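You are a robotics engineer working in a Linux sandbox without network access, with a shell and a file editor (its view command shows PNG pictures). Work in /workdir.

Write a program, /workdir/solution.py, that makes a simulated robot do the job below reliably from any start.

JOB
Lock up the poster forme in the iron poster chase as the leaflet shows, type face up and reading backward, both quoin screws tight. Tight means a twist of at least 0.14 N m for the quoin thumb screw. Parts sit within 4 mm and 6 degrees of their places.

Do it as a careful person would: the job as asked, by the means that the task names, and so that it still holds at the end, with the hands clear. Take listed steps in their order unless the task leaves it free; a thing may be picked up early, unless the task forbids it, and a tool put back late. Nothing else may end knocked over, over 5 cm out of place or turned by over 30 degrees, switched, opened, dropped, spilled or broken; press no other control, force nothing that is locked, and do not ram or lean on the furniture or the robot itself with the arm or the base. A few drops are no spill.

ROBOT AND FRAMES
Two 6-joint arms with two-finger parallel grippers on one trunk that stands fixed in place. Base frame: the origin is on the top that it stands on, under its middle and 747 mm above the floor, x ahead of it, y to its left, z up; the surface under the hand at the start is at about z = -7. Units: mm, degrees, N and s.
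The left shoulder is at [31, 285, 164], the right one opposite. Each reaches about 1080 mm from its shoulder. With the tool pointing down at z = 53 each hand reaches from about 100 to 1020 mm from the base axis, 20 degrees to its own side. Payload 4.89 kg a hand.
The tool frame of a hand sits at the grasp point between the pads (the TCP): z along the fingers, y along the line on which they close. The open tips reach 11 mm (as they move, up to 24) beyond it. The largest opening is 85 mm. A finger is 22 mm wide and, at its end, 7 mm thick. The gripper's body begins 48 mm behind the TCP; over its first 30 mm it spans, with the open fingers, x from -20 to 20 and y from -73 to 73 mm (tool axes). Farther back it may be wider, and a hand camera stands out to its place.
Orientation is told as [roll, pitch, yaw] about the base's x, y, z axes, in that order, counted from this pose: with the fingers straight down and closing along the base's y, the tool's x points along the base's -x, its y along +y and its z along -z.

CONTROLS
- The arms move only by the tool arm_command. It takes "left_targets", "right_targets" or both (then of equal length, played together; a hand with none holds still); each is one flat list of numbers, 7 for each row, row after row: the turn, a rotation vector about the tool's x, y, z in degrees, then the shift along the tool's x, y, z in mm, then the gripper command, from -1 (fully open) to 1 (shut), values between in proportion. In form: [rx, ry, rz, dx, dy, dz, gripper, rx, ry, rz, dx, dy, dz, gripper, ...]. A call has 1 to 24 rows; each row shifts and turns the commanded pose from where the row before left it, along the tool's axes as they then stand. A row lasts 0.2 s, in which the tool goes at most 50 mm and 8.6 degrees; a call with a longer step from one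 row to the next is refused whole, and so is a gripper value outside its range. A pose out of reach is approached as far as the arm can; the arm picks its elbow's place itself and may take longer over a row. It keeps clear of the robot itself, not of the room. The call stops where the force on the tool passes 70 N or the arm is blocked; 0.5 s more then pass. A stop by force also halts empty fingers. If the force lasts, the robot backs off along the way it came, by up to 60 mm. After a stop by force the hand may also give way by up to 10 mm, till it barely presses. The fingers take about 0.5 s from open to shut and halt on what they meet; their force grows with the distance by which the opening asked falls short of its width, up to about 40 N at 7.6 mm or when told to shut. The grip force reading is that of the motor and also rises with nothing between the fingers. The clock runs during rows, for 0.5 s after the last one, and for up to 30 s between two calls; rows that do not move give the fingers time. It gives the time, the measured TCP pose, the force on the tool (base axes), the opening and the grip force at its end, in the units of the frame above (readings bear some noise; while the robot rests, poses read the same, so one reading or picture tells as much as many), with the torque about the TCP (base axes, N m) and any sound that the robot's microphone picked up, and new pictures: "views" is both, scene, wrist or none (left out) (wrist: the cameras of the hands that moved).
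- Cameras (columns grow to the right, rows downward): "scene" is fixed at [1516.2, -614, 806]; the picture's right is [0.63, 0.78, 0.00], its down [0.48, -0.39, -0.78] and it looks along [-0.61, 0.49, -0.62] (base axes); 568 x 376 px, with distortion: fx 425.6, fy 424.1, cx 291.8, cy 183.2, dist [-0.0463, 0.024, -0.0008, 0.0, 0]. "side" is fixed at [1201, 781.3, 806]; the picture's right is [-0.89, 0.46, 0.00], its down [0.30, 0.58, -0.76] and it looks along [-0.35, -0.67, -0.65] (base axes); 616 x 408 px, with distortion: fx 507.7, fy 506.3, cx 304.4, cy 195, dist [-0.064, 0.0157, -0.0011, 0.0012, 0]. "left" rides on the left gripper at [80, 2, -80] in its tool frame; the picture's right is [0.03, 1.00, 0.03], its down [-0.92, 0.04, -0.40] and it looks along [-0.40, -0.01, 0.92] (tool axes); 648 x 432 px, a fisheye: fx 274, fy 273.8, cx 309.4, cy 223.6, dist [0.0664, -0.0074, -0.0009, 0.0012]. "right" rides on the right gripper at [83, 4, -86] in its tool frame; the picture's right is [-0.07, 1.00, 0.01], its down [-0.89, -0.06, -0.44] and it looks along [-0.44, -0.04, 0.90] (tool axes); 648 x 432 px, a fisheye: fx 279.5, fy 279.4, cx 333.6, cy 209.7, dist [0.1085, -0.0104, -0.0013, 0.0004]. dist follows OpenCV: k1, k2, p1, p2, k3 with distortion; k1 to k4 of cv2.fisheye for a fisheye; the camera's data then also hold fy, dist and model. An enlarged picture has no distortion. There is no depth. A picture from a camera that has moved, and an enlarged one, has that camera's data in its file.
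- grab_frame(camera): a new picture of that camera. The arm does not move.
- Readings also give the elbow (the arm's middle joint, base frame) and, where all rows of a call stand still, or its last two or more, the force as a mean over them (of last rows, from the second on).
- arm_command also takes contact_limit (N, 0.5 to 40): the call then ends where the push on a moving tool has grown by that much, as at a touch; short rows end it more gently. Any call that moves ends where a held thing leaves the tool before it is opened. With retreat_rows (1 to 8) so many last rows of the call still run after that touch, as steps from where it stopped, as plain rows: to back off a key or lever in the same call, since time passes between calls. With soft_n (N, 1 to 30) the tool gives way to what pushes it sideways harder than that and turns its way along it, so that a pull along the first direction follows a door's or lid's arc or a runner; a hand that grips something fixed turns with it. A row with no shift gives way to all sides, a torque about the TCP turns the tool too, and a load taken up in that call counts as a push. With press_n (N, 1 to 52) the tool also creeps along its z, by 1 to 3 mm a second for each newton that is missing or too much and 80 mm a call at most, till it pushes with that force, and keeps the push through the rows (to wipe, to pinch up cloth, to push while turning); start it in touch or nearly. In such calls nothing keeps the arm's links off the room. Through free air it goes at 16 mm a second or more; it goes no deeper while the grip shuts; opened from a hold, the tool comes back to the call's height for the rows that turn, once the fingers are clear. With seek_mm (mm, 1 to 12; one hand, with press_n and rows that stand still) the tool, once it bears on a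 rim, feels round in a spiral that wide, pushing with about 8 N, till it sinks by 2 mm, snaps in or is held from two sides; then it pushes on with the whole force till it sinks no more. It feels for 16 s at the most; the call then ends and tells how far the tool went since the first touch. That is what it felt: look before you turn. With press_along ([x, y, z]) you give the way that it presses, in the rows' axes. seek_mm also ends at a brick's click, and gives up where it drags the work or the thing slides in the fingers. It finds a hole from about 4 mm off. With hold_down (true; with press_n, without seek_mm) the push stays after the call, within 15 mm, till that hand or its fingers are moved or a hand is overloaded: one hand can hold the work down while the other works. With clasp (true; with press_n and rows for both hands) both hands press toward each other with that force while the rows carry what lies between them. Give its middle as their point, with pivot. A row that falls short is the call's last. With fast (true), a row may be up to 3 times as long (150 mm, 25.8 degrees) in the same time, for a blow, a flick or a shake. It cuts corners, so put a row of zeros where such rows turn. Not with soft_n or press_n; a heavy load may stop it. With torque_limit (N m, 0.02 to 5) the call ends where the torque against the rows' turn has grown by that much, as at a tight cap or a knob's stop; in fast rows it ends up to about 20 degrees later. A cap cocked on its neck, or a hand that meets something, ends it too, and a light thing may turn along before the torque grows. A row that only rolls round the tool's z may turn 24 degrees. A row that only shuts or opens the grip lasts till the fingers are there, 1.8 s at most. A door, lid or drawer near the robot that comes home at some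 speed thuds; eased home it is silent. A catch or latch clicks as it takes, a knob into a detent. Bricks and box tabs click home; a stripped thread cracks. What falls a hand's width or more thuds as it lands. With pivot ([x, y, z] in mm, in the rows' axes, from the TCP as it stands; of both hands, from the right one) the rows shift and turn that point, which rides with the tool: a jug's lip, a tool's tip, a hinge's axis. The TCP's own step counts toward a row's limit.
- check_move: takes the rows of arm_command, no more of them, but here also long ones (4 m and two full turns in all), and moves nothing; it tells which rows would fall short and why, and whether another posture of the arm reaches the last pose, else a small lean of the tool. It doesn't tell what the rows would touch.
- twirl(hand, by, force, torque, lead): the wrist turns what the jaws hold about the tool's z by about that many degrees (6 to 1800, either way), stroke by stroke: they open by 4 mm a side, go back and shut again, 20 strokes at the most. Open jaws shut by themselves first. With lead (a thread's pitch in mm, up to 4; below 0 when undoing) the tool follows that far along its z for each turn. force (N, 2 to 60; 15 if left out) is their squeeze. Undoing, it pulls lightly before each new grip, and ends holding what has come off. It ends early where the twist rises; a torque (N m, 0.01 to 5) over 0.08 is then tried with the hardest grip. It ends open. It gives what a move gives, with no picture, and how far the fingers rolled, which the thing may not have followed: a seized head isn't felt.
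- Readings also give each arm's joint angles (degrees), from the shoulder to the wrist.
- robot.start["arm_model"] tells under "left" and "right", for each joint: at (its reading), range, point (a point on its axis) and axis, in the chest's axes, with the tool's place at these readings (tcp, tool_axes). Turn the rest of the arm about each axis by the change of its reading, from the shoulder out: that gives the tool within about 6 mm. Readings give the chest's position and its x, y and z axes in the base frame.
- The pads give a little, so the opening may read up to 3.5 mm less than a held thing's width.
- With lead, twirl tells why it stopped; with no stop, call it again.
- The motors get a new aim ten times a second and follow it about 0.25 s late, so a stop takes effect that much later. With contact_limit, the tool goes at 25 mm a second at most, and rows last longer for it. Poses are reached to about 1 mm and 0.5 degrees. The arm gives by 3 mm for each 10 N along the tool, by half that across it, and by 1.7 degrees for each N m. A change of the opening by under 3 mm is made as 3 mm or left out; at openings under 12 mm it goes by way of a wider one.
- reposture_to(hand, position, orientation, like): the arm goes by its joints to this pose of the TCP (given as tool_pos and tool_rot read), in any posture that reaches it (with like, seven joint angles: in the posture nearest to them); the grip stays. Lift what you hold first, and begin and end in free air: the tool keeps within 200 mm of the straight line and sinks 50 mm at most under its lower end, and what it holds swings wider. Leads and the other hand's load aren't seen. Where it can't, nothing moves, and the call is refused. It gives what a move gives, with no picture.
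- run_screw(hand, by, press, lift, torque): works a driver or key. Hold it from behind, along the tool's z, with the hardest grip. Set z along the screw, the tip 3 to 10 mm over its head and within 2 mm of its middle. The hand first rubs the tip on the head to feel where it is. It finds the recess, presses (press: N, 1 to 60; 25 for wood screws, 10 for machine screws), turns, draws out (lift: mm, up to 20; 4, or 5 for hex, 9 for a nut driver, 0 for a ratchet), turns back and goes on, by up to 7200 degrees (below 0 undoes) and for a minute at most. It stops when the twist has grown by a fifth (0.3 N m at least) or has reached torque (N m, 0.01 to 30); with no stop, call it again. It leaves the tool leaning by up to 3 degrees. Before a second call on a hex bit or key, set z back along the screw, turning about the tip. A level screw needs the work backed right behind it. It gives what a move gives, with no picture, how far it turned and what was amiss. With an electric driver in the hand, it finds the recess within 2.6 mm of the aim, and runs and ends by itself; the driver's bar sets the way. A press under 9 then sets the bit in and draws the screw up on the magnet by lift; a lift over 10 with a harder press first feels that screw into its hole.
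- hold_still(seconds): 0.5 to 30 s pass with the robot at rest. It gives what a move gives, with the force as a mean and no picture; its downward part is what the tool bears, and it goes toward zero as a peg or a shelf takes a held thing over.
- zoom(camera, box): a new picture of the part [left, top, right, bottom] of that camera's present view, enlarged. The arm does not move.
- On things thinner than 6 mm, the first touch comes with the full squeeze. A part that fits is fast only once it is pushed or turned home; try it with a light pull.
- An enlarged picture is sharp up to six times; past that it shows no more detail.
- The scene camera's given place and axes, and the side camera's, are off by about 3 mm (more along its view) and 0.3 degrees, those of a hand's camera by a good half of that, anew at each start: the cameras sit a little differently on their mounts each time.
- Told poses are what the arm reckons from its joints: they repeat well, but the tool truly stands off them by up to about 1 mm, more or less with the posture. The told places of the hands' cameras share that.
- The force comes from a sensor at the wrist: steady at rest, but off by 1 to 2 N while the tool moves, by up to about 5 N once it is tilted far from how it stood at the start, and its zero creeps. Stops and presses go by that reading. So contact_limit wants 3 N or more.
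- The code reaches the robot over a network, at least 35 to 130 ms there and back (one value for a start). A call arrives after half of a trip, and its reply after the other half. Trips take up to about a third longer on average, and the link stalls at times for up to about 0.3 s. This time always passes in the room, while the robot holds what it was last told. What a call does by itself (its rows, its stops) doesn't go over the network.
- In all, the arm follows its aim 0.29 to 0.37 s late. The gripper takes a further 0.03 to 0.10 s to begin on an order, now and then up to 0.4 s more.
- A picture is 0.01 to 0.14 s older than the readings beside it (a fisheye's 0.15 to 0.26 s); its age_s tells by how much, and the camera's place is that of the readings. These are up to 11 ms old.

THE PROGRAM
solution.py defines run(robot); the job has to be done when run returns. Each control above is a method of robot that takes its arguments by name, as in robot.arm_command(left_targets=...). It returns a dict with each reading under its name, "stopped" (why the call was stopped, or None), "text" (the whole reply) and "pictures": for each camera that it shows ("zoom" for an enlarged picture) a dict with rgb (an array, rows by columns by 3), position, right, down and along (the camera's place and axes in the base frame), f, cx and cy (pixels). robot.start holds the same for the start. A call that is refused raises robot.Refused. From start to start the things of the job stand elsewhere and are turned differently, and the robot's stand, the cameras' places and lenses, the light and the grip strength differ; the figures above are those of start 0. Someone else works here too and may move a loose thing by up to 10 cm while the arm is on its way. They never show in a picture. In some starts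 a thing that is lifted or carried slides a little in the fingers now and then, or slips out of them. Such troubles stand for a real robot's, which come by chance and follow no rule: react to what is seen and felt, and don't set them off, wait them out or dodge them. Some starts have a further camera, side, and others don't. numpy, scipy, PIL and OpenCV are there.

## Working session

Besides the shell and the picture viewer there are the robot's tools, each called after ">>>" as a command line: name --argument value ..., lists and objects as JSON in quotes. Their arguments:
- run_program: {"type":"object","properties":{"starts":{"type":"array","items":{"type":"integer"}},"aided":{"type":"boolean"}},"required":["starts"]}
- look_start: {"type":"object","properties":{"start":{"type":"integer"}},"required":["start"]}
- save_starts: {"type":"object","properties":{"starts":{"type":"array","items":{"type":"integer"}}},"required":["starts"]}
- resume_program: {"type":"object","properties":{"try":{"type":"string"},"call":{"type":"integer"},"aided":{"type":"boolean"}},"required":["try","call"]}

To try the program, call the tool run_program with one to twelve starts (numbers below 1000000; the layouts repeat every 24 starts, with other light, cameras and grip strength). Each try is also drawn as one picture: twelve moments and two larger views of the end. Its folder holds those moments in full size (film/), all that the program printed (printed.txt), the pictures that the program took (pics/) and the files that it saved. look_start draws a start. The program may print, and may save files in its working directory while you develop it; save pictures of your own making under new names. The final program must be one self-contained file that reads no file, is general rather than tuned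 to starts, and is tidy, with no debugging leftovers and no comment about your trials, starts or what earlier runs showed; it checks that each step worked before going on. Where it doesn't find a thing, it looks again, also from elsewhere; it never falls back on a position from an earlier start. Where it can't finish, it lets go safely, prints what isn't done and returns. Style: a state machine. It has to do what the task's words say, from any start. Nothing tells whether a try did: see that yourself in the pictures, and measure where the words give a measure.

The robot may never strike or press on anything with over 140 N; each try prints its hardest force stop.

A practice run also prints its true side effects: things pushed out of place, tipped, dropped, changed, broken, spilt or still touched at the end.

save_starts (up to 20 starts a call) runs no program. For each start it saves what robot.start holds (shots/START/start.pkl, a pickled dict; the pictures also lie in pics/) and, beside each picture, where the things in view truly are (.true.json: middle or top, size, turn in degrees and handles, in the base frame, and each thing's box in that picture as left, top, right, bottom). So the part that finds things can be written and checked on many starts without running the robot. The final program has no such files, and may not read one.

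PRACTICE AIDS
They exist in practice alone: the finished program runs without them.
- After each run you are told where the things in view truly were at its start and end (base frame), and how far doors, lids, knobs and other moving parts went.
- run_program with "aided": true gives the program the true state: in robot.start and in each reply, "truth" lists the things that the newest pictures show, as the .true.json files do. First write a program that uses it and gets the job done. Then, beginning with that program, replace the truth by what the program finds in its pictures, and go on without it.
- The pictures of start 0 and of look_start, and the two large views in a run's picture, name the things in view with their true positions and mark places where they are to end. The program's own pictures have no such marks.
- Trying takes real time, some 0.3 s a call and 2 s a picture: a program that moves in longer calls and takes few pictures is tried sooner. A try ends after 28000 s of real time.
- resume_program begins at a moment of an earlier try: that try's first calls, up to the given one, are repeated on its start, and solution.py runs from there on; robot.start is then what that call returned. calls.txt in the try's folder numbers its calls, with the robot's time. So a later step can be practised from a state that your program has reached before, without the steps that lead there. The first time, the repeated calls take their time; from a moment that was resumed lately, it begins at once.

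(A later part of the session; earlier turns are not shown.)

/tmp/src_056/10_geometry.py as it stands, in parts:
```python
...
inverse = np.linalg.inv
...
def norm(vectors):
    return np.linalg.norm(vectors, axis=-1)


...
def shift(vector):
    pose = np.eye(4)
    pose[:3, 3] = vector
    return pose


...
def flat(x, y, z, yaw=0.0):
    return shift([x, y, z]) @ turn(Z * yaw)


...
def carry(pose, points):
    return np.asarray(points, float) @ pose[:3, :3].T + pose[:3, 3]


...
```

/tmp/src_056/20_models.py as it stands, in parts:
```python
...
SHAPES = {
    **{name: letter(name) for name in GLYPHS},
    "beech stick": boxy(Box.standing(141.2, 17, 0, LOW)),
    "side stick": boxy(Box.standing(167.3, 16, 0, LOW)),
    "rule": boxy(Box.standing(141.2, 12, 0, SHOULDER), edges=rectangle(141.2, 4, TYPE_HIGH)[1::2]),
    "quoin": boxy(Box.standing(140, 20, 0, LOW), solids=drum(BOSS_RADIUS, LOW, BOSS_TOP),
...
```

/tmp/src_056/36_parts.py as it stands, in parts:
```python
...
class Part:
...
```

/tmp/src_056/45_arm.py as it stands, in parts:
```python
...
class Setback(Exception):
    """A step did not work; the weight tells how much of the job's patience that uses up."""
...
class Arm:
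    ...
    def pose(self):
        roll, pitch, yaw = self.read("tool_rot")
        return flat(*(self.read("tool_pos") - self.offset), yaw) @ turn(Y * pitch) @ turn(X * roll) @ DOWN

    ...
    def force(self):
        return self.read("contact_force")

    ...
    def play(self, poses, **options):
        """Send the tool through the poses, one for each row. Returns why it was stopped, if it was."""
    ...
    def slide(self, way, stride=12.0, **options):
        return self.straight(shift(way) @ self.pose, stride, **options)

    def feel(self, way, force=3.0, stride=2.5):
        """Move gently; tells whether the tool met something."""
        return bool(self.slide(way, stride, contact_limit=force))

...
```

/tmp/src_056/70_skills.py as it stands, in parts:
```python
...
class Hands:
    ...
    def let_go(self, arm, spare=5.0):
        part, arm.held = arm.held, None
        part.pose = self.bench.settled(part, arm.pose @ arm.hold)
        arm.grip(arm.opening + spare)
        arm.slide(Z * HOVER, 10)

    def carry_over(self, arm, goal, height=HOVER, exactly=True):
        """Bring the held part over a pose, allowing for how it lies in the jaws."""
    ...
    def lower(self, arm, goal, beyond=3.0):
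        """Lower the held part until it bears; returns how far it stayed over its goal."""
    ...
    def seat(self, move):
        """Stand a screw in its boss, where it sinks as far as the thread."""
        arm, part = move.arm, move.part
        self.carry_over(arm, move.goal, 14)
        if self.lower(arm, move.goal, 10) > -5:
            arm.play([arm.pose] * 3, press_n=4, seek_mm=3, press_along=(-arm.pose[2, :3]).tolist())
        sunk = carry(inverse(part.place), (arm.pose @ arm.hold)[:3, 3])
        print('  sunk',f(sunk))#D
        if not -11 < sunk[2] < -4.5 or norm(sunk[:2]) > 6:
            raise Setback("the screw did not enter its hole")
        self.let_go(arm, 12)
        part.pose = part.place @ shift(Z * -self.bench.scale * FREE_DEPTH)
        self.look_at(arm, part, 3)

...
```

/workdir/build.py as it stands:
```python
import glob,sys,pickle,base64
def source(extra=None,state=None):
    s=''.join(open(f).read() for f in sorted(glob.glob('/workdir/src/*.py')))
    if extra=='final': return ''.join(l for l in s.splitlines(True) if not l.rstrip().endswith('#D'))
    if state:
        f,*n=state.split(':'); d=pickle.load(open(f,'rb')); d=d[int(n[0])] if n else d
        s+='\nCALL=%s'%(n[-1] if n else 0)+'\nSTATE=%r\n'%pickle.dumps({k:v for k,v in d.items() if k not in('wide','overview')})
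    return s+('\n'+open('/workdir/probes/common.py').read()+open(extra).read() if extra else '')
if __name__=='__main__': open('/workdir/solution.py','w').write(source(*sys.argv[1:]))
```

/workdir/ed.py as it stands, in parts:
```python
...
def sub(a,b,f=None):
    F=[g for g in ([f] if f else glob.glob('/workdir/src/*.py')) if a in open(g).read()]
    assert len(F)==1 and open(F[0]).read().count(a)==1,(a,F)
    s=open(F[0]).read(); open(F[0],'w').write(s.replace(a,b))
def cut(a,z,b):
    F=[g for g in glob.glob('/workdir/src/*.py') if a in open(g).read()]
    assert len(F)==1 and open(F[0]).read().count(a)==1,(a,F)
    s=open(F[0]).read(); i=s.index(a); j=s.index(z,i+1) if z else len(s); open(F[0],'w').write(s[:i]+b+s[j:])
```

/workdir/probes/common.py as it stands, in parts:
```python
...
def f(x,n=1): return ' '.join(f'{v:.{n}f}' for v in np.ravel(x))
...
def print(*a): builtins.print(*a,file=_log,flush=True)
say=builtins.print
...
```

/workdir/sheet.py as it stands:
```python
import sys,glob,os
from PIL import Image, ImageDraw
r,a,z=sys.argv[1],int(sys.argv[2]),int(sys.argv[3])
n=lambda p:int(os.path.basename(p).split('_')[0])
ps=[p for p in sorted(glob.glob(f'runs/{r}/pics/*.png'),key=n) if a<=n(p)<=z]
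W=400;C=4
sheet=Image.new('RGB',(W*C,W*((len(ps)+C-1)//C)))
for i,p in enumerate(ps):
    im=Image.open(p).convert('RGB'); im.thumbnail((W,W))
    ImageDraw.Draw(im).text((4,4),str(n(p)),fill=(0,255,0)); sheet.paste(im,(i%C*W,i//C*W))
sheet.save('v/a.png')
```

>>> resume_program --try "057_start361" --call 756

```text
start 361: the program ran to its end; ended at 1159 s after 31 calls; force stops 0; side effects: none; picture: runs/060_start361/film.png
truly, at the start (base frame, mm): poster letter p middle [766.0, -447.0, 5.0], turned -128.0 degrees; poster letter r middle [671.0, -424.0, 5.0], turned 149.0 degrees; poster letter i middle [584.0, -414.0, 5.0], turned 16.0 degrees; poster letter n middle [925.0, -373.0, 5.0], turned -164.0 degrees; poster letter t middle [871.0, -471.0, 5.0], turned -175.0 degrees; poster letter s middle [608.0, -338.0, 5.0], turned -81.0 degrees; poster letter a middle [767.0, -316.0, 5.0], turned 176.0 degrees; poster letter l middle [884.0, -215.0, 5.0], turned -127.0 degrees; poster letter e middle [837.0, -326.0, 5.0], turned -10.0 degrees; beech furniture stick middle [715.0, 73.0, 1.0], turned -94.0 degrees; beech furniture stick middle [765.0, 91.0, 1.0], turned -82.0 degrees; brass rule middle [711.0, -590.0, 5.0], turned -30.0 degrees; red side stick middle [662.0, 193.0, 1.0], turned 102.0 degrees; steel quoin middle [989.0, -84.0, 5.0], turned 120.0 degrees; steel quoin middle [654.0, 369.0, 5.0], turned 164.0 degrees; quoin thumb screw middle [868.0, -128.0, 7.0], turned -48.0 degrees
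truly, at the end (base frame, mm): poster letter p middle [661.0, -111.0, 17.0], turned 86.0 degrees; poster letter r middle [658.0, -143.0, 17.0], turned 86.0 degrees; poster letter i middle [656.0, -168.0, 17.0], turned 86.0 degrees; poster letter n middle [655.0, -194.0, 17.0], turned 86.0 degrees; poster letter t middle [652.0, -226.0, 17.0], turned 86.0 degrees; poster letter s middle [725.0, -118.0, 17.0], turned 86.0 degrees; poster letter a middle [723.0, -157.0, 17.0], turned 86.0 degrees; poster letter l middle [720.0, -195.0, 17.0], turned 86.0 degrees; poster letter e middle [717.0, -229.0, 17.0], turned 86.0 degrees; beech furniture stick middle [757.0, -175.0, 14.0], turned -94.0 degrees; beech furniture stick middle [621.0, -165.0, 14.0], turned -94.0 degrees; brass rule middle [689.0, -170.0, 17.0], turned 86.0 degrees; red side stick middle [707.0, -89.0, 14.0], turned 176.0 degrees; steel quoin middle [696.0, -69.0, 18.0], turned 176.0 degrees; steel quoin middle [776.0, -177.0, 18.0], turned -94.0 degrees; quoin thumb screw middle [776.0, -177.0, 36.0], turned -42.0 degrees
in 0.5 [698.8, -70.3, 64.3] [4.2, 1.5, 2.6] [4.14, 1.36, 2.59] 25.7
in 0.5 [698.8, -70.3, 64.3] [3.9, 1.4, 2.7] [4.1, 1.37, 2.6] 25.7
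in 1.5 [698.8, -70.3, 64.3] [4.1, 1.1, 2.1] [4.06, 1.37, 2.59] 25.7
up2 0.5 [698.7, -70.4, 64.4] [2.6, 1.6, 0.5] [2.38, 1.51, 0.2] 25.7
up2 0.5 [698.7, -70.4, 64.4] [2.1, 1.5, -0.1] [2.38, 1.49, 0.22] 25.7
up2 1.5 [698.7, -70.4, 64.4] [2.4, 1.5, 0.1] [2.32, 1.49, 0.22] 25.7
up4 0.5 [698.0, -70.2, 64.7] [0.8, 1.4, -3.5] [0.67, 1.76, -3.49] 25.7
up4 0.5 [698.0, -70.2, 64.7] [0.8, 1.7, -3.7] [0.71, 1.71, -3.58] 25.7
up4 1.5 [698.0, -70.2, 64.8] [1.1, 1.7, -3.7] [0.84, 1.73, -3.69] 25.7
up6 0.5 [697.5, -70.2, 66.1] [1.7, 2.1, -4.1] [1.56, 2.26, -3.88] 25.7
up6 0.5 [697.5, -70.2, 66.1] [1.2, 2.5, -3.6] [1.56, 2.32, -3.8] 25.7
up6 1.5 [697.5, -70.2, 66.1] [1.6, 2.3, -3.9] [1.48, 2.29, -3.76] 25.7
down 0.5 [697.8, -70.4, 64.5] [1.0, 3.1, 1.5] [0.8, 3.11, 1.77] 25.7
down 0.5 [697.8, -70.4, 64.5] [0.9, 2.8, 1.7] [0.85, 3.05, 1.77] 25.7
down 1.5 [697.8, -70.4, 64.5] [0.9, 3.0, 1.6] [0.86, 3.13, 1.78] 25.7
open 0.5 [697.8, -70.4, 64.5] [1.2, -0.9, 0.4] [0.96, -0.99, 0.65] 42.2
open 0.5 [697.8, -70.4, 64.4] [1.1, -1.1, 0.6] [0.98, -1.04, 0.6] 42.2
open 1.5 [697.8, -70.4, 64.5] [0.9, -1.0, 0.7] [0.96, -1.04, 0.59] 42.2
free 0.5 [697.3, -71.1, 76.9] [0.9, -1.0, 0.1] [0.95, -1.04, 0.27] 42.2
free 0.5 [697.3, -71.1, 76.9] [1.0, -0.8, 0.1] [0.96, -1.02, 0.25] 42.2
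free 1.5 [697.3, -71.1, 76.9] [0.9, -1.2, 0.6] [0.93, -1.01, 0.24] 42.2
free2 0.5 [697.1, -71.0, 73.1] [1.6, -0.9, 0.2] [1.19, -0.67, 0.35] 42.2
free2 0.5 [697.1, -71.0, 73.1] [1.5, -0.2, 0.8] [1.18, -0.65, 0.34] 42.2
free2 1.5 [697.1, -71.0, 73.1] [1.2, -0.7, 0.3] [1.14, -0.66, 0.35] 42.2
```

```bash
cd /workdir && cp /tmp/solution_056.py solution.py; cat src/48_bench.py; sed -n "$(grep -n '^class Part' solution.py | cut -d: -f1),+48p" solution.py
```

```text
# ----------------------------------------------------------------------------
# What is known of the things on the bench
# ----------------------------------------------------------------------------
FORME = [["beech stick"], "TNIRP", ["rule"], "ELAS", ["beech stick"], ["quoin"]]
PLAY, WITHIN_A_PUSH = 0.1, 25.0


class Bench:
    def __init__(self):
        self.chase, self.scale = np.eye(4), 1.0
        self.cards, self.parts = [], []
        self.extent = np.empty((0, 2))
        self.step = 0  # the index of the first part that is not in its place

    @property
    def top(self):
        return self.chase[2, 3] - self.scale * PLATE_THICKNESS

    @property
    def plate(self):
        """The room over the chase's plate."""
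        return Box.standing(*self.scale * PLATE, -PLATE_THICKNESS, 60).at(self.chase)

    def lay_out(self):
        """List the parts in the leaflet's order, each with its place in the chase."""
        self.parts = []
        (left, head), rows = self.scale * INSIDE / 2 * [-1, 1], []

        def add(kind, x, y, z=0.0, yaw=0.0):
            self.parts.append(Part(kind, SHAPES[kind].scaled(self.scale), place=self.chase @ flat(x, y, z, yaw)))

        for row in FORME:
            right = left
            for kind in row:
                width, depth, _ = self.scale * SHAPES[kind].size + PLAY
                rows.append((kind, right + width / 2, head - depth / 2))
                right += width
            head -= depth
        right = left + self.scale * SHAPES["rule"].size[0] + 4 * PLAY
        stick = self.scale * SHAPES["side stick"].size[1]
        bosses = [(rows[-1][1] + 1.2, (head + depth - self.scale * INSIDE[1] / 2) / 2), ((right + stick - left) / 2, 0)]
        for entry in rows[:-1]:
            add(*entry)
        add("side stick", right + stick / 2, 0, yaw=90)
        add("quoin", *bosses[0])
        add("quoin", *bosses[1], yaw=90)
        for boss in bosses:
            add("screw", *boss, self.scale * BOSS_TOP)
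        self.parts.append(Part("block", SHAPES["block"].scaled(self.scale)))

    @property
    def steps(self):
        return [part for part in self.parts if part.place is not None]

    def locks(self):
        """For the foot and the side: the stick, the quoin behind it and the quoin's screw."""
        return [self.steps[-6::2], self.steps[-5::2]]

    def screens(self):
        return [one.solids[0] for one in self.cards]

    def tall(self):
        """The cards, with room at their sides, and their struts; the leaflet needs room above it too."""
        boxes = []
        for face, _, *struts in (one.solids for one in self.cards):
            extra = 13.5 * Z * (face.pose[:3, 2] @ self.chase[:3, 1] > 0)
            boxes += [Box(face.pose @ shift(extra), face.half + extra + 12 * Y), *struts]
        return boxes

    def fixtures(self):
        """The chase, the cards' feet, and the space behind the cards, where other work lies."""
        behind = Box.between([-450, 335, -20], [450, 650, 150])
        feet = [one.solids[1].at(shift(Z * (self.top + 2 - one.solids[1].pose[2, 3]))) for one in self.cards]
        return [*(box.at(self.chase) for box in (*CHASE.scaled(self.scale).solids, behind)), *feet]

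    def note_extent(self):
        """The bench's top reaches at least as far as things have been seen to lie on it."""
        boxes = [CHASE.solids[-1].at(self.chase), *(one.solids[1] for one in self.cards)]
        corners = [box.points(1e4)[:, :2] for box in (*boxes, *(part.hull for part in self.lying()))]
        corners = np.vstack([self.extent, *corners])
        self.extent = np.array([corners.min(0), corners.max(0)])

    def supports(self, points):
        """Which points are known to lie over the bench."""
        return ((points[..., :2] > self.extent[0]) & (points[..., :2] < self.extent[1])).all(-1)

    def in_chase(self, points):
        return (np.abs(carry(inverse(self.chase), points)[..., :2]) < self.scale * INSIDE / 2).all(-1)

    def ground(self, points):
        """The height of the bench, the chase's bed or the type that is set, under each point."""
        heights = np.where(self.in_chase(points), self.chase[2, 3], self.top)
        for part in self.lying(self.parts[self.step:]):
            if part.kind in (*GLYPHS, "rule"):
                over = part.hull.grown(1e3 * Z).distance(points) < 2
                heights = np.where(over, part.pose[2, 3] + part.shape.size[2], heights)
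        return heights

    def settled(self, part, pose):
        """The pose in which a part comes to lie when it is let go."""
        part = Part(part.kind, part.shape, pose)
        stand = pose @ inverse(part.rest)
        return flat(*part.middle[:2], self.ground(part.middle), heading(stand[:, 0])) @ part.rest

    def neighbours(self, part):
        return [box.grown(-0.7) for box in self.low([part]) if box.distance(part.middle) < 110]

    def shows(self, view, part, share=0.3):
        """Whether enough of a part's top is in sight."""
        top = part.shape.at(part.rest).upper_half().points
        return view.sees(carry(part.pose @ inverse(part.rest), top)).mean() > share

    def confirm(self, views, part, play):
        """Refine a part's pose by the views, or forget it if they don't bear it out."""
        rest, near = part.rest, self.neighbours(part)
        score, pose = weigh(views, part, rest, part.pose @ inverse(rest), play, near)
        guesses = [(0, 8), (0, 15)]
        if part.shape.size[0] > 100 and not self.in_chase(part.middle):
            guesses += [(lengthwise, 12) for lengthwise in range(-96, 97, 24) if lengthwise]
        for lengthwise, wider in guesses:
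            if score < CLEAR:
                rival, moved = weigh(views, part, rest, part.pose @ shift(X * lengthwise) @ inverse(rest), wider, near)
                if rival > max(score + 0.05, BELIEVABLE) + 0.07 * bool(lengthwise):
                    score, pose = rival, moved
        dump('see',views[-1],part,part.pose,[(b.pose,b.half) for b in near])#D
        if part.kind == "screw" and not part.near_place(20, 3):
            rival, tipped = weigh_screw(views, part, pose, (pose @ inverse(rest))[2, 3], near)
            if rival > max(score + 0.07, CLEAR - 0.09):
                score, pose = rival, tipped
        if part.kind in ("N", "S") and not self.in_chase(part.middle):
            rival, spun = weigh(views, part, rest, pose @ inverse(rest) @ turn(Z * 180), 1, near)
            part.lead += score - rival
            print('  lead',f([score,rival,part.lead],2))#D
            if part.lead < 0:
                score, pose, part.lead = rival, spun, -part.lead
        print('  see',part.kind,f(score,2),'moved',f((pose-part.pose)[:2,3]),f(turn_between(part.pose,pose)[2]),'at',f(carry(inverse(part.place),pose[:3,3])[:2]) if part.place is not None else '')#D
        if not look_alike(views, part, pose, score, self.parts, near) and score > BELIEVABLE - 0.1:
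            part.pose = pose
        else:
            part.mirages += (part.middle,) * part.unproven
            part.forget()
        part.unproven = False
        return part.pose is not None

    def take_stock(self, views, spot, held):
        """Check the parts that the views show round a spot, and look there for those that are lost."""
        for part in self.lying(held):
            clear = [view for view in views if self.shows(view, part, 0.9)]
            if clear and not self.in_chase(part.middle) and norm(part.middle - spot) < 170:
                self.confirm(clear, part, 5)
        for _, quoin, screw in self.locks():
            if screw.pose is None and quoin.near_place(15, 6):
                seats = (quoin.pose @ shift(Z * self.scale * (BOSS_TOP - depth)) for depth in (FREE_DEPTH, 10, STEM))
                score, pose = max((weigh(views, screw, np.eye(4), seat) for seat in seats), key=first)
                screw.pose = pose if score > CLEAR else None
        chart = Chart(views, spot - 230, spot + 230, 1.5)
        identify(chart, self.parts, self.top, self.low(held), FACES)
        bed = self.chase[2, 3]
        taken = [box for box in self.low(held) if box.pose[2, 3] > bed]
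        identify(chart, self.parts, bed, taken, FACES, self.in_chase(chart.points(bed)))
        for part in self.steps:
            if part.pose is None and part.last_seen is not None and len(views) > 1:
                part.pose = find_perched(chart, part, self.top, self.low(held))

    def check_forme(self, views):
        """Refine the poses of the parts in the chase; two views also show if one rides on its neighbours."""
        for part in self.lying(self.covered()):
            if self.in_chase(part.middle) and self.confirm(views, part, 3) and len(views) > 1 and part.kind != "screw":
                near, rest = self.neighbours(part), part.rest
                level = weigh(views, part, rest, part.pose @ inverse(rest), 1, near)[0]
                score, pose = weigh_perched(views, part, part.pose, 5, near)
                if score>level+0.06 and abs(pose[2,3]-part.pose[2,3])>2: print('  rides?',part.kind,f([level,score],2),f(pose[2,3]-part.pose[2,3]),f(norm(views[0].eye-views[1].eye),0))#D
                if score > max(level + 0.1, CLEAR) and pose[2, 3] > part.pose[2, 3] + 5:
                    part.pose = pose

    def lying(self, without=()):
        return [part for part in self.parts if part.pose is not None and part not in without]

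    def loose(self, without=()):
        """The parts of the forme that have not been brought to their places yet."""
        done = [part for index, part in enumerate(self.steps)
                if part.near_place(WITHIN_A_PUSH if index <= self.step else 6, 8)]
        return [part for part in self.lying([*without, *done]) if part.place is not None]

    def covered(self):
        """The parts that have a loose one lying on top of them."""
        return [part for part in self.lying() for other in self.loose([part])
                if other.middle[2] > part.middle[2] + 10 and other.hull.meets(part.hull.at(shift(Z * 12)))]

    def crowding(self, part):
        """The loose parts round this one, the nearest first."""
        distances = {other: part.hull.distance(other.hull.points(10)).min() for other in self.loose([part])}
        return [other for other in sorted(distances, key=distances.get) if distances[other] < 110]

    def low(self, without=()):
        return [*self.fixtures(), *(box for part in self.lying(without) for box in part.boxes())]


class Part:
    kind: str
    shape: Shape
    pose: np.ndarray = None
    place: np.ndarray = None
    last_seen: np.ndarray = None
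    lead: float = 0.0       # how much better it has looked this way round than the other
    home: bool = False      # pushed until it bore, or screwed tight
    unproven: bool = False  # found by a search, and not looked at since
    mirages: tuple = ()     # the spots where a search found it and the next look did not

    @property
    def name(self):
        return f"letter {self.kind}" if self.kind in GLYPHS else self.kind

    @property
    def hull(self):
        return self.shape.hull.at(self.pose)

    @property
    def middle(self):
        return self.hull.pose[:3, 3]

    @property
    def rest(self):
        return max(self.rests(), key=lambda rest: rest[2, :3] @ self.pose[2, :3])

    def forget(self):
        self.last_seen, self.pose, self.home = self.middle, None, False

    def distrust(self, pose):
        """How much less a sighting counts for each time that the part turned out not to be there."""
        return 0.12 * sum(self.shape.hull.at(pose).distance(spot) < 6 for spot in self.mirages)

    def near_place(self, distance, angle):
        if self.pose is None or self.pose[2, 2] < 0.99:
            return False
        period = 360 if self.kind in GLYPHS and self.kind != "I" else 180
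        askew = abs(wrap(heading(self.pose[:, 0]) - heading(self.place[:, 0]), period))
        x, y, z = (self.pose - self.place)[:3, 3]
        return np.hypot(x, y) < distance and z < 3 and (askew < angle or self.kind == "screw")

    def boxes(self, pose=None):
        """The room that it takes up at a pose, or where it lies."""
        boxes = [self.shape.hull]
        if self.kind == "quoin":
            boss = 2 * BOSS_RADIUS * self.shape.size[2] / BOSS_TOP
            boxes = [self.shape.solids[0], Box.standing(boss, boss, 0, self.shape.size[2])]
        elif self.kind == "screw":
```

```bash
cd /workdir && cat ed.py && cat > e.py <<'E'
from ed import *
sub('''        arm, part = move.arm, move.part
        self.carry_over(arm, move.goal, 14)
        if self.lower(arm, move.goal, 10) > -5:
            arm.play([arm.pose] * 3, press_n=4, seek_mm=3, press_along=(-arm.pose[2, :3]).tolist())
        sunk = carry(inverse(part.place), (arm.pose @ arm.hold)[:3, 3])
        print('  sunk',f(sunk))#D
        if not -11 < sunk[2] < -4.5 or norm(sunk[:2]) > 6:
            raise Setback("the screw did not enter its hole")
''','''        def sunk():
            return (arm.pose @ arm.hold - part.place)[:3, 3]

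        arm, part = move.arm, move.part
        self.carry_over(arm, move.goal, 14)
        bare, pressing = arm.force[2], dict(press_n=4, press_along=(-arm.pose[2, :3]).tolist())
        if self.lower(arm, move.goal, 10) > -5:
            arm.play([arm.pose] * 3, **pressing)
            print('  pressed',f(sunk()),'F',f(arm.force))#D
        if sunk()[2] > -5:
            arm.slide(Z * 2)
            arm.play([arm.pose] * 3, seek_mm=3, **pressing)
        print('  sunk',f(sunk()))#D
        if not -11 < sunk()[2] < -4.5 or norm(sunk()[:2]) > 6:
            arm.slide(Z * 8, 2)
            print('  pulled',f([bare,arm.force[2]]),f(sunk()))#D
            if arm.force[2] > bare - 1.5:  # a screw that has caught lifts its quoin
                raise Setback("the screw did not enter its hole")
            arm.feel(sunk() * [-1, -1, 0], 6, 1.0)
            arm.feel(Z * -9, 3, 1.0)
            print('  back',f(sunk()),'F',f(arm.force))#D
''')
E
python e.py; grep -n -A26 "def seat" src/70_skills.py; awk '$2>1480 && $2<1800' runs/056_start350/calls.txt | awk '{d=$2-p; p=$2; if (d>4.5) printf "%s:%s(%.1f):%s ", $1,$2,d,substr($4,1,4)}'; python sheet.py 056_start350 985 1100; cat probes/held.py; sed -n 1,60p src/50_rig.py
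```

```text
import glob
def sub(a,b,f=None):
    F=[g for g in ([f] if f else glob.glob('/workdir/src/*.py')) if a in open(g).read()]
    assert len(F)==1 and open(F[0]).read().count(a)==1,(a,F)
    s=open(F[0]).read(); open(F[0],'w').write(s.replace(a,b))
def cut(a,z,b):
    F=[g for g in glob.glob('/workdir/src/*.py') if a in open(g).read()]
    assert len(F)==1 and open(F[0]).read().count(a)==1,(a,F)
    s=open(F[0]).read(); i=s.index(a); j=s.index(z,i+1) if z else len(s); open(F[0],'w').write(s[:i]+b+s[j:])
150:    def seat(self, move):
151-        """Stand a screw in its boss, where it sinks as far as the thread."""
152-        def sunk():
153-            return (arm.pose @ arm.hold - part.place)[:3, 3]
154-
155-        arm, part = move.arm, move.part
156-        self.carry_over(arm, move.goal, 14)
157-        bare, pressing = arm.force[2], dict(press_n=4, press_along=(-arm.pose[2, :3]).tolist())
158-        if self.lower(arm, move.goal, 10) > -5:
159-            arm.play([arm.pose] * 3, **pressing)
160-            print('  pressed',f(sunk()),'F',f(arm.force))#D
161-        if sunk()[2] > -5:
162-            arm.slide(Z * 2)
163-            arm.play([arm.pose] * 3, seek_mm=3, **pressing)
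164-        print('  sunk',f(sunk()))#D
165-        if not -11 < sunk()[2] < -4.5 or norm(sunk()[:2]) > 6:
166-            arm.slide(Z * 8, 2)
167-            print('  pulled',f([bare,arm.force[2]]),f(sunk()))#D
168-            if arm.force[2] > bare - 1.5:  # a screw that has caught lifts its quoin
169-                raise Setback("the screw did not enter its hole")
170-            arm.feel(sunk() * [-1, -1, 0], 6, 1.0)
171-            arm.feel(Z * -9, 3, 1.0)
172-            print('  back',f(sunk()),'F',f(arm.force))#D
173-        self.let_go(arm, 12)
174-        part.pose = part.place @ shift(Z * -self.bench.scale * FREE_DEPTH)
175-        self.look_at(arm, part, 3)
176-
873:1481.2(1481.2):arm_ 902:1525.9(12.6):arm_ 913:1544.0(5.7):arm_ 937:1578.4(5.7):arm_ 939:1584.7(5.4):arm_ 949:1599.5(5.5):arm_ 967:1626.7(9.1):arm_ 986:1659.0(8.1):arm_ 1002:1689.9(9.3):arm_ 1020:1719.2(8.4):arm_ 1038:1753.1(10.2):arm_ 1060:1788.7(5.0):arm_ def main(robot):
    job=Job(robot); restore(job,pickle.loads(STATE)); arm=job.rig.arms[0]; b=job.bench
    part=next(p for p in b.parts if p.kind=='E'); b.step=7; job.part=part
    arm.held,arm.hold=part,inverse(arm.pose)@shift(Z*40)@part.pose; arm.gripped=52.8; arm.asked=42.9
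    try: job.hands.study_hold(arm)
    except Setback as s: print('Setback',s)
    job.run(State.RECOVER)

_note=note
def note(job,state):
    _note(job,state)
    if job.bench.step>7 and state.name=='CHOOSE' and not job.busy_arm: raise Exception('enough')
# ----------------------------------------------------------------------------
# Both arms and the cameras at the bench: getting about and taking pictures
# ----------------------------------------------------------------------------
def ball_points(centre, radius):
    return centre + radius * np.array([toward(yaw) for yaw in range(0, 360, 30)])


def surroundings(part, pose):
    """What a close picture of a part takes in; a screw's is wider, so that its knurls don't show."""
    box = part.shape.hull.at(pose)
    return np.vstack([box.grown(12).points(1e3), ball_points(box.pose[:3, 3], 130 if part.kind == "screw" else 70)])


class Rig:
    def __init__(self, robot, bench):
        self.robot, self.bench = robot, bench
        readings = dict(robot.start)
        self.arms = [Arm(robot, name, readings) for name in ("right", "left")]
        self.fixed = [name for name in ("scene", "side") if name in robot.start["pictures"]]

    def other(self, arm):
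        return self.arms[arm is self.arms[0]]

    def space(self, arm, without=()):
        """The room that this arm has while the other one is parked."""
        other = self.other(arm)
        return Space(arm.linkage, [TRUNK, *self.bench.tall()], self.bench.low([arm.held, *without]), self.bench.top,
                     other.balls(other.parked))

    def make_sure_of_room(self, arm, poses):
        if self.space(arm).arm_room(arm.linkage.postures(poses), arm.asked).min() < -3:
            raise Setback(f"the {arm.name} arm has no room where it is to go")

    def go(self, arm, pose, opening=None):
        """Take the hand through free air to a pose; the other arm makes way first."""
        arm.asked = arm.asked if opening is None else opening
        self.make_sure_of_room(arm, pose)
        other = self.other(arm)
        if norm((other.posture - other.parked) * EFFORT) > 30:
            self.drive(other, other.parked)
        self.drive(arm, arm.linkage.postures(pose)[0])

    def drive(self, arm, posture):
        """Take an arm to a posture, past the other one as it stands."""
        other, opening = self.other(arm), max(arm.opening, arm.asked)
        space = replace(self.space(arm), other=other.balls(other.posture))
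        routes = (space.route(arm.posture, posture, opening, arm.load, effort) for effort in (1, 2, 3))
        route = next((route for route in routes if route is not None), None)
        if route is None:
            raise Setback(f"the {arm.name} arm has no free way")
        stopped = arm.travel(route)
        if stopped:
            raise Setback(f"the {arm.name} arm was stopped: {stopped}", 4)

    def viewpoints(self, arm, centre, distance, without=()):
        """Poses from which the hand's camera sees a point past what it holds, and what each costs."""
        out = unit((centre - arm.linkage.shoulder) * [1, 1, 0])
        sight = arm.mount[:3, 3] + distance * unit(Z - 0.2 * X + 0.25 * Y * bool(arm.held))
        choices = lattice([0, 8, 16, 24, 32, 40, -12, -24, -36], range(0, 360, 15)).reshape(-1, 2)
        poses = np.array([shift(centre) @ turn(np.cross(out, Z) * tilt) @ turn(Z * yaw) @ DOWN @ shift(-sight)
```

View /workdir/v/a.png

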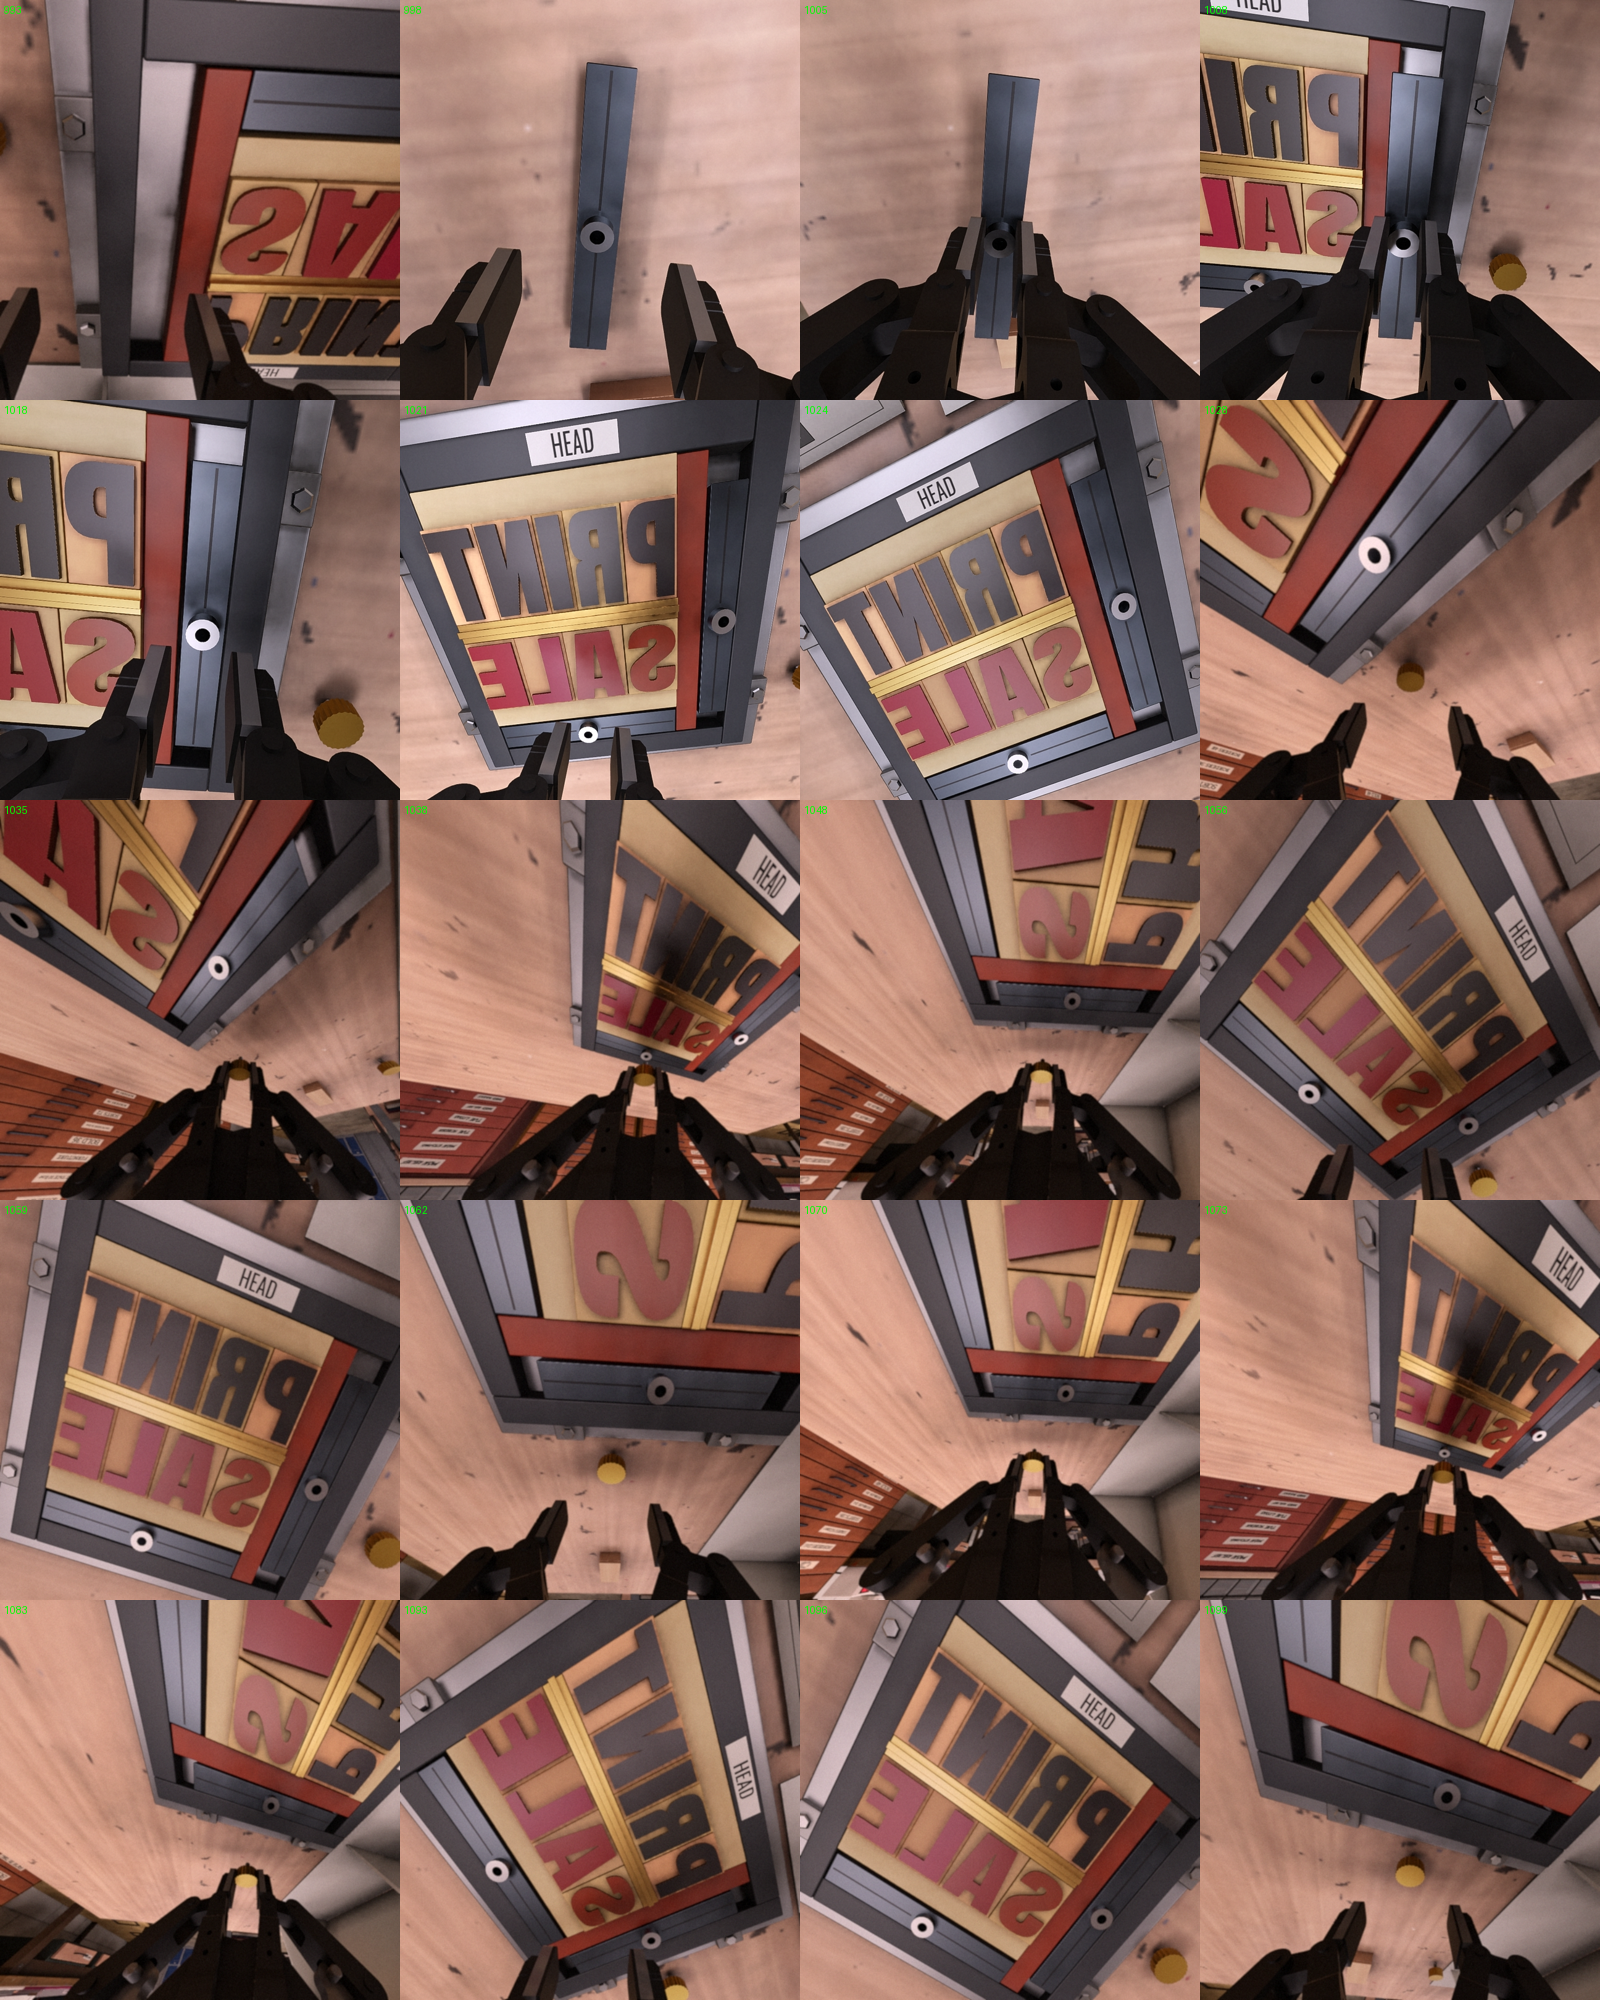

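```bash
cd /workdir && cat > probes/seat.py <<'E'
from types import SimpleNamespace as NS
print=say
def main(robot):
    pics={}
    for c in ('left',): pics.update(robot.grab_frame(camera=c)['pictures'])
    robot.start={**robot.hold_still(seconds=0.5),'pictures':pics}
    arm=Arm(robot,'left',dict(robot.start))
    part=Part('screw',SHAPES['screw'],place=flat(707.9,-68.4,30))
    arm.held,arm.gripped,arm.asked=part,25.7,16.0
    arm.hold=inverse(arm.pose)@flat(*(arm.pose[:3,3]-Z*42.4))
    class H(Hands):
        def __init__(self): self.bench=NS(scale=1.0,settled=lambda p,q:q)
        def carry_over(self,arm,*a): arm.readings['left_contact_force']=[0,0,0.0]
        def lower(self,arm,goal,b): return (arm.pose@arm.hold)[2,3]-30
        def look_at(self,*a): pass
    H().seat(NS(arm=arm,part=part,goal=part.place)); say('seated')
E
python build.py probes/seat.py
```

```text
(no output)
```

>>> resume_program --try "057_start361" --call 756

```text
start 361: the program ran to its end; ended at 1122 s after 3 calls; force stops 0; side effects: wf screw1 is still touched; picture: runs/061_start361/film.png
truly, at the start (base frame, mm): poster letter p middle [766.0, -447.0, 5.0], turned -128.0 degrees; poster letter r middle [671.0, -424.0, 5.0], turned 149.0 degrees; poster letter i middle [584.0, -414.0, 5.0], turned 16.0 degrees; poster letter n middle [925.0, -373.0, 5.0], turned -164.0 degrees; poster letter t middle [871.0, -471.0, 5.0], turned -175.0 degrees; poster letter s middle [608.0, -338.0, 5.0], turned -81.0 degrees; poster letter a middle [767.0, -316.0, 5.0], turned 176.0 degrees; poster letter l middle [884.0, -215.0, 5.0], turned -127.0 degrees; poster letter e middle [837.0, -326.0, 5.0], turned -10.0 degrees; beech furniture stick middle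 [715.0, 73.0, 1.0], turned -94.0 degrees; beech furniture stick middle [765.0, 91.0, 1.0], turned -82.0 degrees; brass rule middle [711.0, -590.0, 5.0], turned -30.0 degrees; red side stick middle [662.0, 193.0, 1.0], turned 102.0 degrees; steel quoin middle [989.0, -84.0, 5.0], turned 120.0 degrees; steel quoin middle [654.0, 369.0, 5.0], turned 164.0 degrees; quoin thumb screw middle [868.0, -128.0, 7.0], turned -48.0 degrees
truly, at the end (base frame, mm): poster letter p middle [661.0, -111.0, 17.0], turned 86.0 degrees; poster letter r middle [658.0, -143.0, 17.0], turned 86.0 degrees; poster letter i middle [656.0, -168.0, 17.0], turned 86.0 degrees; poster letter n middle [655.0, -194.0, 17.0], turned 86.0 degrees; poster letter t middle [652.0, -226.0, 17.0], turned 86.0 degrees; poster letter s middle [725.0, -118.0, 17.0], turned 86.0 degrees; poster letter a middle [723.0, -157.0, 17.0], turned 86.0 degrees; poster letter l middle [720.0, -195.0, 17.0], turned 86.0 degrees; poster letter e middle [717.0, -229.0, 17.0], turned 86.0 degrees; beech furniture stick middle [757.0, -175.0, 14.0], turned -94.0 degrees; beech furniture stick middle [621.0, -165.0, 14.0], turned -94.0 degrees; brass rule middle [689.0, -170.0, 17.0], turned 86.0 degrees; red side stick middle [707.0, -89.0, 14.0], turned 176.0 degrees; steel quoin middle [696.0, -69.0, 18.0], turned 176.0 degrees; steel quoin middle [776.0, -177.0, 18.0], turned -94.0 degrees; quoin thumb screw middle [776.0, -177.0, 36.0], turned -42.0 degrees
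  sunk -9.1 -1.9 -8.1
  pulled 0.0 -0.5 -10.5 -2.6 -2.8
Traceback (most recent call last):
  File "solution.py", line 2884, in run
    try: main(robot)
         ~~~~^^^^^^^
  File "solution.py", line 2924, in main
    H().seat(NS(arm=arm,part=part,goal=part.place)); say('seated')
    ~~~~~~~~^^^^^^^^^^^^^^^^^^^^^^^^^^^^^^^^^^^^^^^
  File "solution.py", line 2337, in seat
    raise Setback("the screw did not enter its hole")
<run_path>.Setback: the screw did not enter its hole

EXC Setback('the screw did not enter its hole')
```

>>> resume_program --try "057_start361" --call 755

```text
start 361: the program ran to its end; ended at 1129 s after 7 calls; force stops 0; side effects: none; picture: runs/062_start361/film.png
truly, at the start (base frame, mm): poster letter p middle [766.0, -447.0, 5.0], turned -128.0 degrees; poster letter r middle [671.0, -424.0, 5.0], turned 149.0 degrees; poster letter i middle [584.0, -414.0, 5.0], turned 16.0 degrees; poster letter n middle [925.0, -373.0, 5.0], turned -164.0 degrees; poster letter t middle [871.0, -471.0, 5.0], turned -175.0 degrees; poster letter s middle [608.0, -338.0, 5.0], turned -81.0 degrees; poster letter a middle [767.0, -316.0, 5.0], turned 176.0 degrees; poster letter l middle [884.0, -215.0, 5.0], turned -127.0 degrees; poster letter e middle [837.0, -326.0, 5.0], turned -10.0 degrees; beech furniture stick middle [715.0, 73.0, 1.0], turned -94.0 degrees; beech furniture stick middle [765.0, 91.0, 1.0], turned -82.0 degrees; brass rule middle [711.0, -590.0, 5.0], turned -30.0 degrees; red side stick middle [662.0, 193.0, 1.0], turned 102.0 degrees; steel quoin middle [989.0, -84.0, 5.0], turned 120.0 degrees; steel quoin middle [654.0, 369.0, 5.0], turned 164.0 degrees; quoin thumb screw middle [868.0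, -128.0, 7.0], turned -48.0 degrees
truly, at the end (base frame, mm): poster letter p middle [661.0, -111.0, 17.0], turned 86.0 degrees; poster letter r middle [658.0, -143.0, 17.0], turned 86.0 degrees; poster letter i middle [656.0, -168.0, 17.0], turned 86.0 degrees; poster letter n middle [655.0, -194.0, 17.0], turned 86.0 degrees; poster letter t middle [652.0, -226.0, 17.0], turned 86.0 degrees; poster letter s middle [725.0, -118.0, 17.0], turned 86.0 degrees; poster letter a middle [723.0, -157.0, 17.0], turned 86.0 degrees; poster letter l middle [720.0, -195.0, 17.0], turned 86.0 degrees; poster letter e middle [717.0, -229.0, 17.0], turned 86.0 degrees; beech furniture stick middle [757.0, -175.0, 14.0], turned -94.0 degrees; beech furniture stick middle [621.0, -165.0, 14.0], turned -94.0 degrees; brass rule middle [689.0, -170.0, 17.0], turned 86.0 degrees; red side stick middle [707.0, -89.0, 14.0], turned 176.0 degrees; steel quoin middle [701.0, -70.0, 18.0], turned 176.0 degrees; steel quoin middle [776.0, -177.0, 18.0], turned -94.0 degrees; quoin thumb screw middle [776.0, -177.0, 36.0], turned -42.0 degrees
  pressed 0.1 0.1 -4.5 F 1.0 -0.6 0.0
  sunk -5.4 -2.0 -7.9
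seated
```

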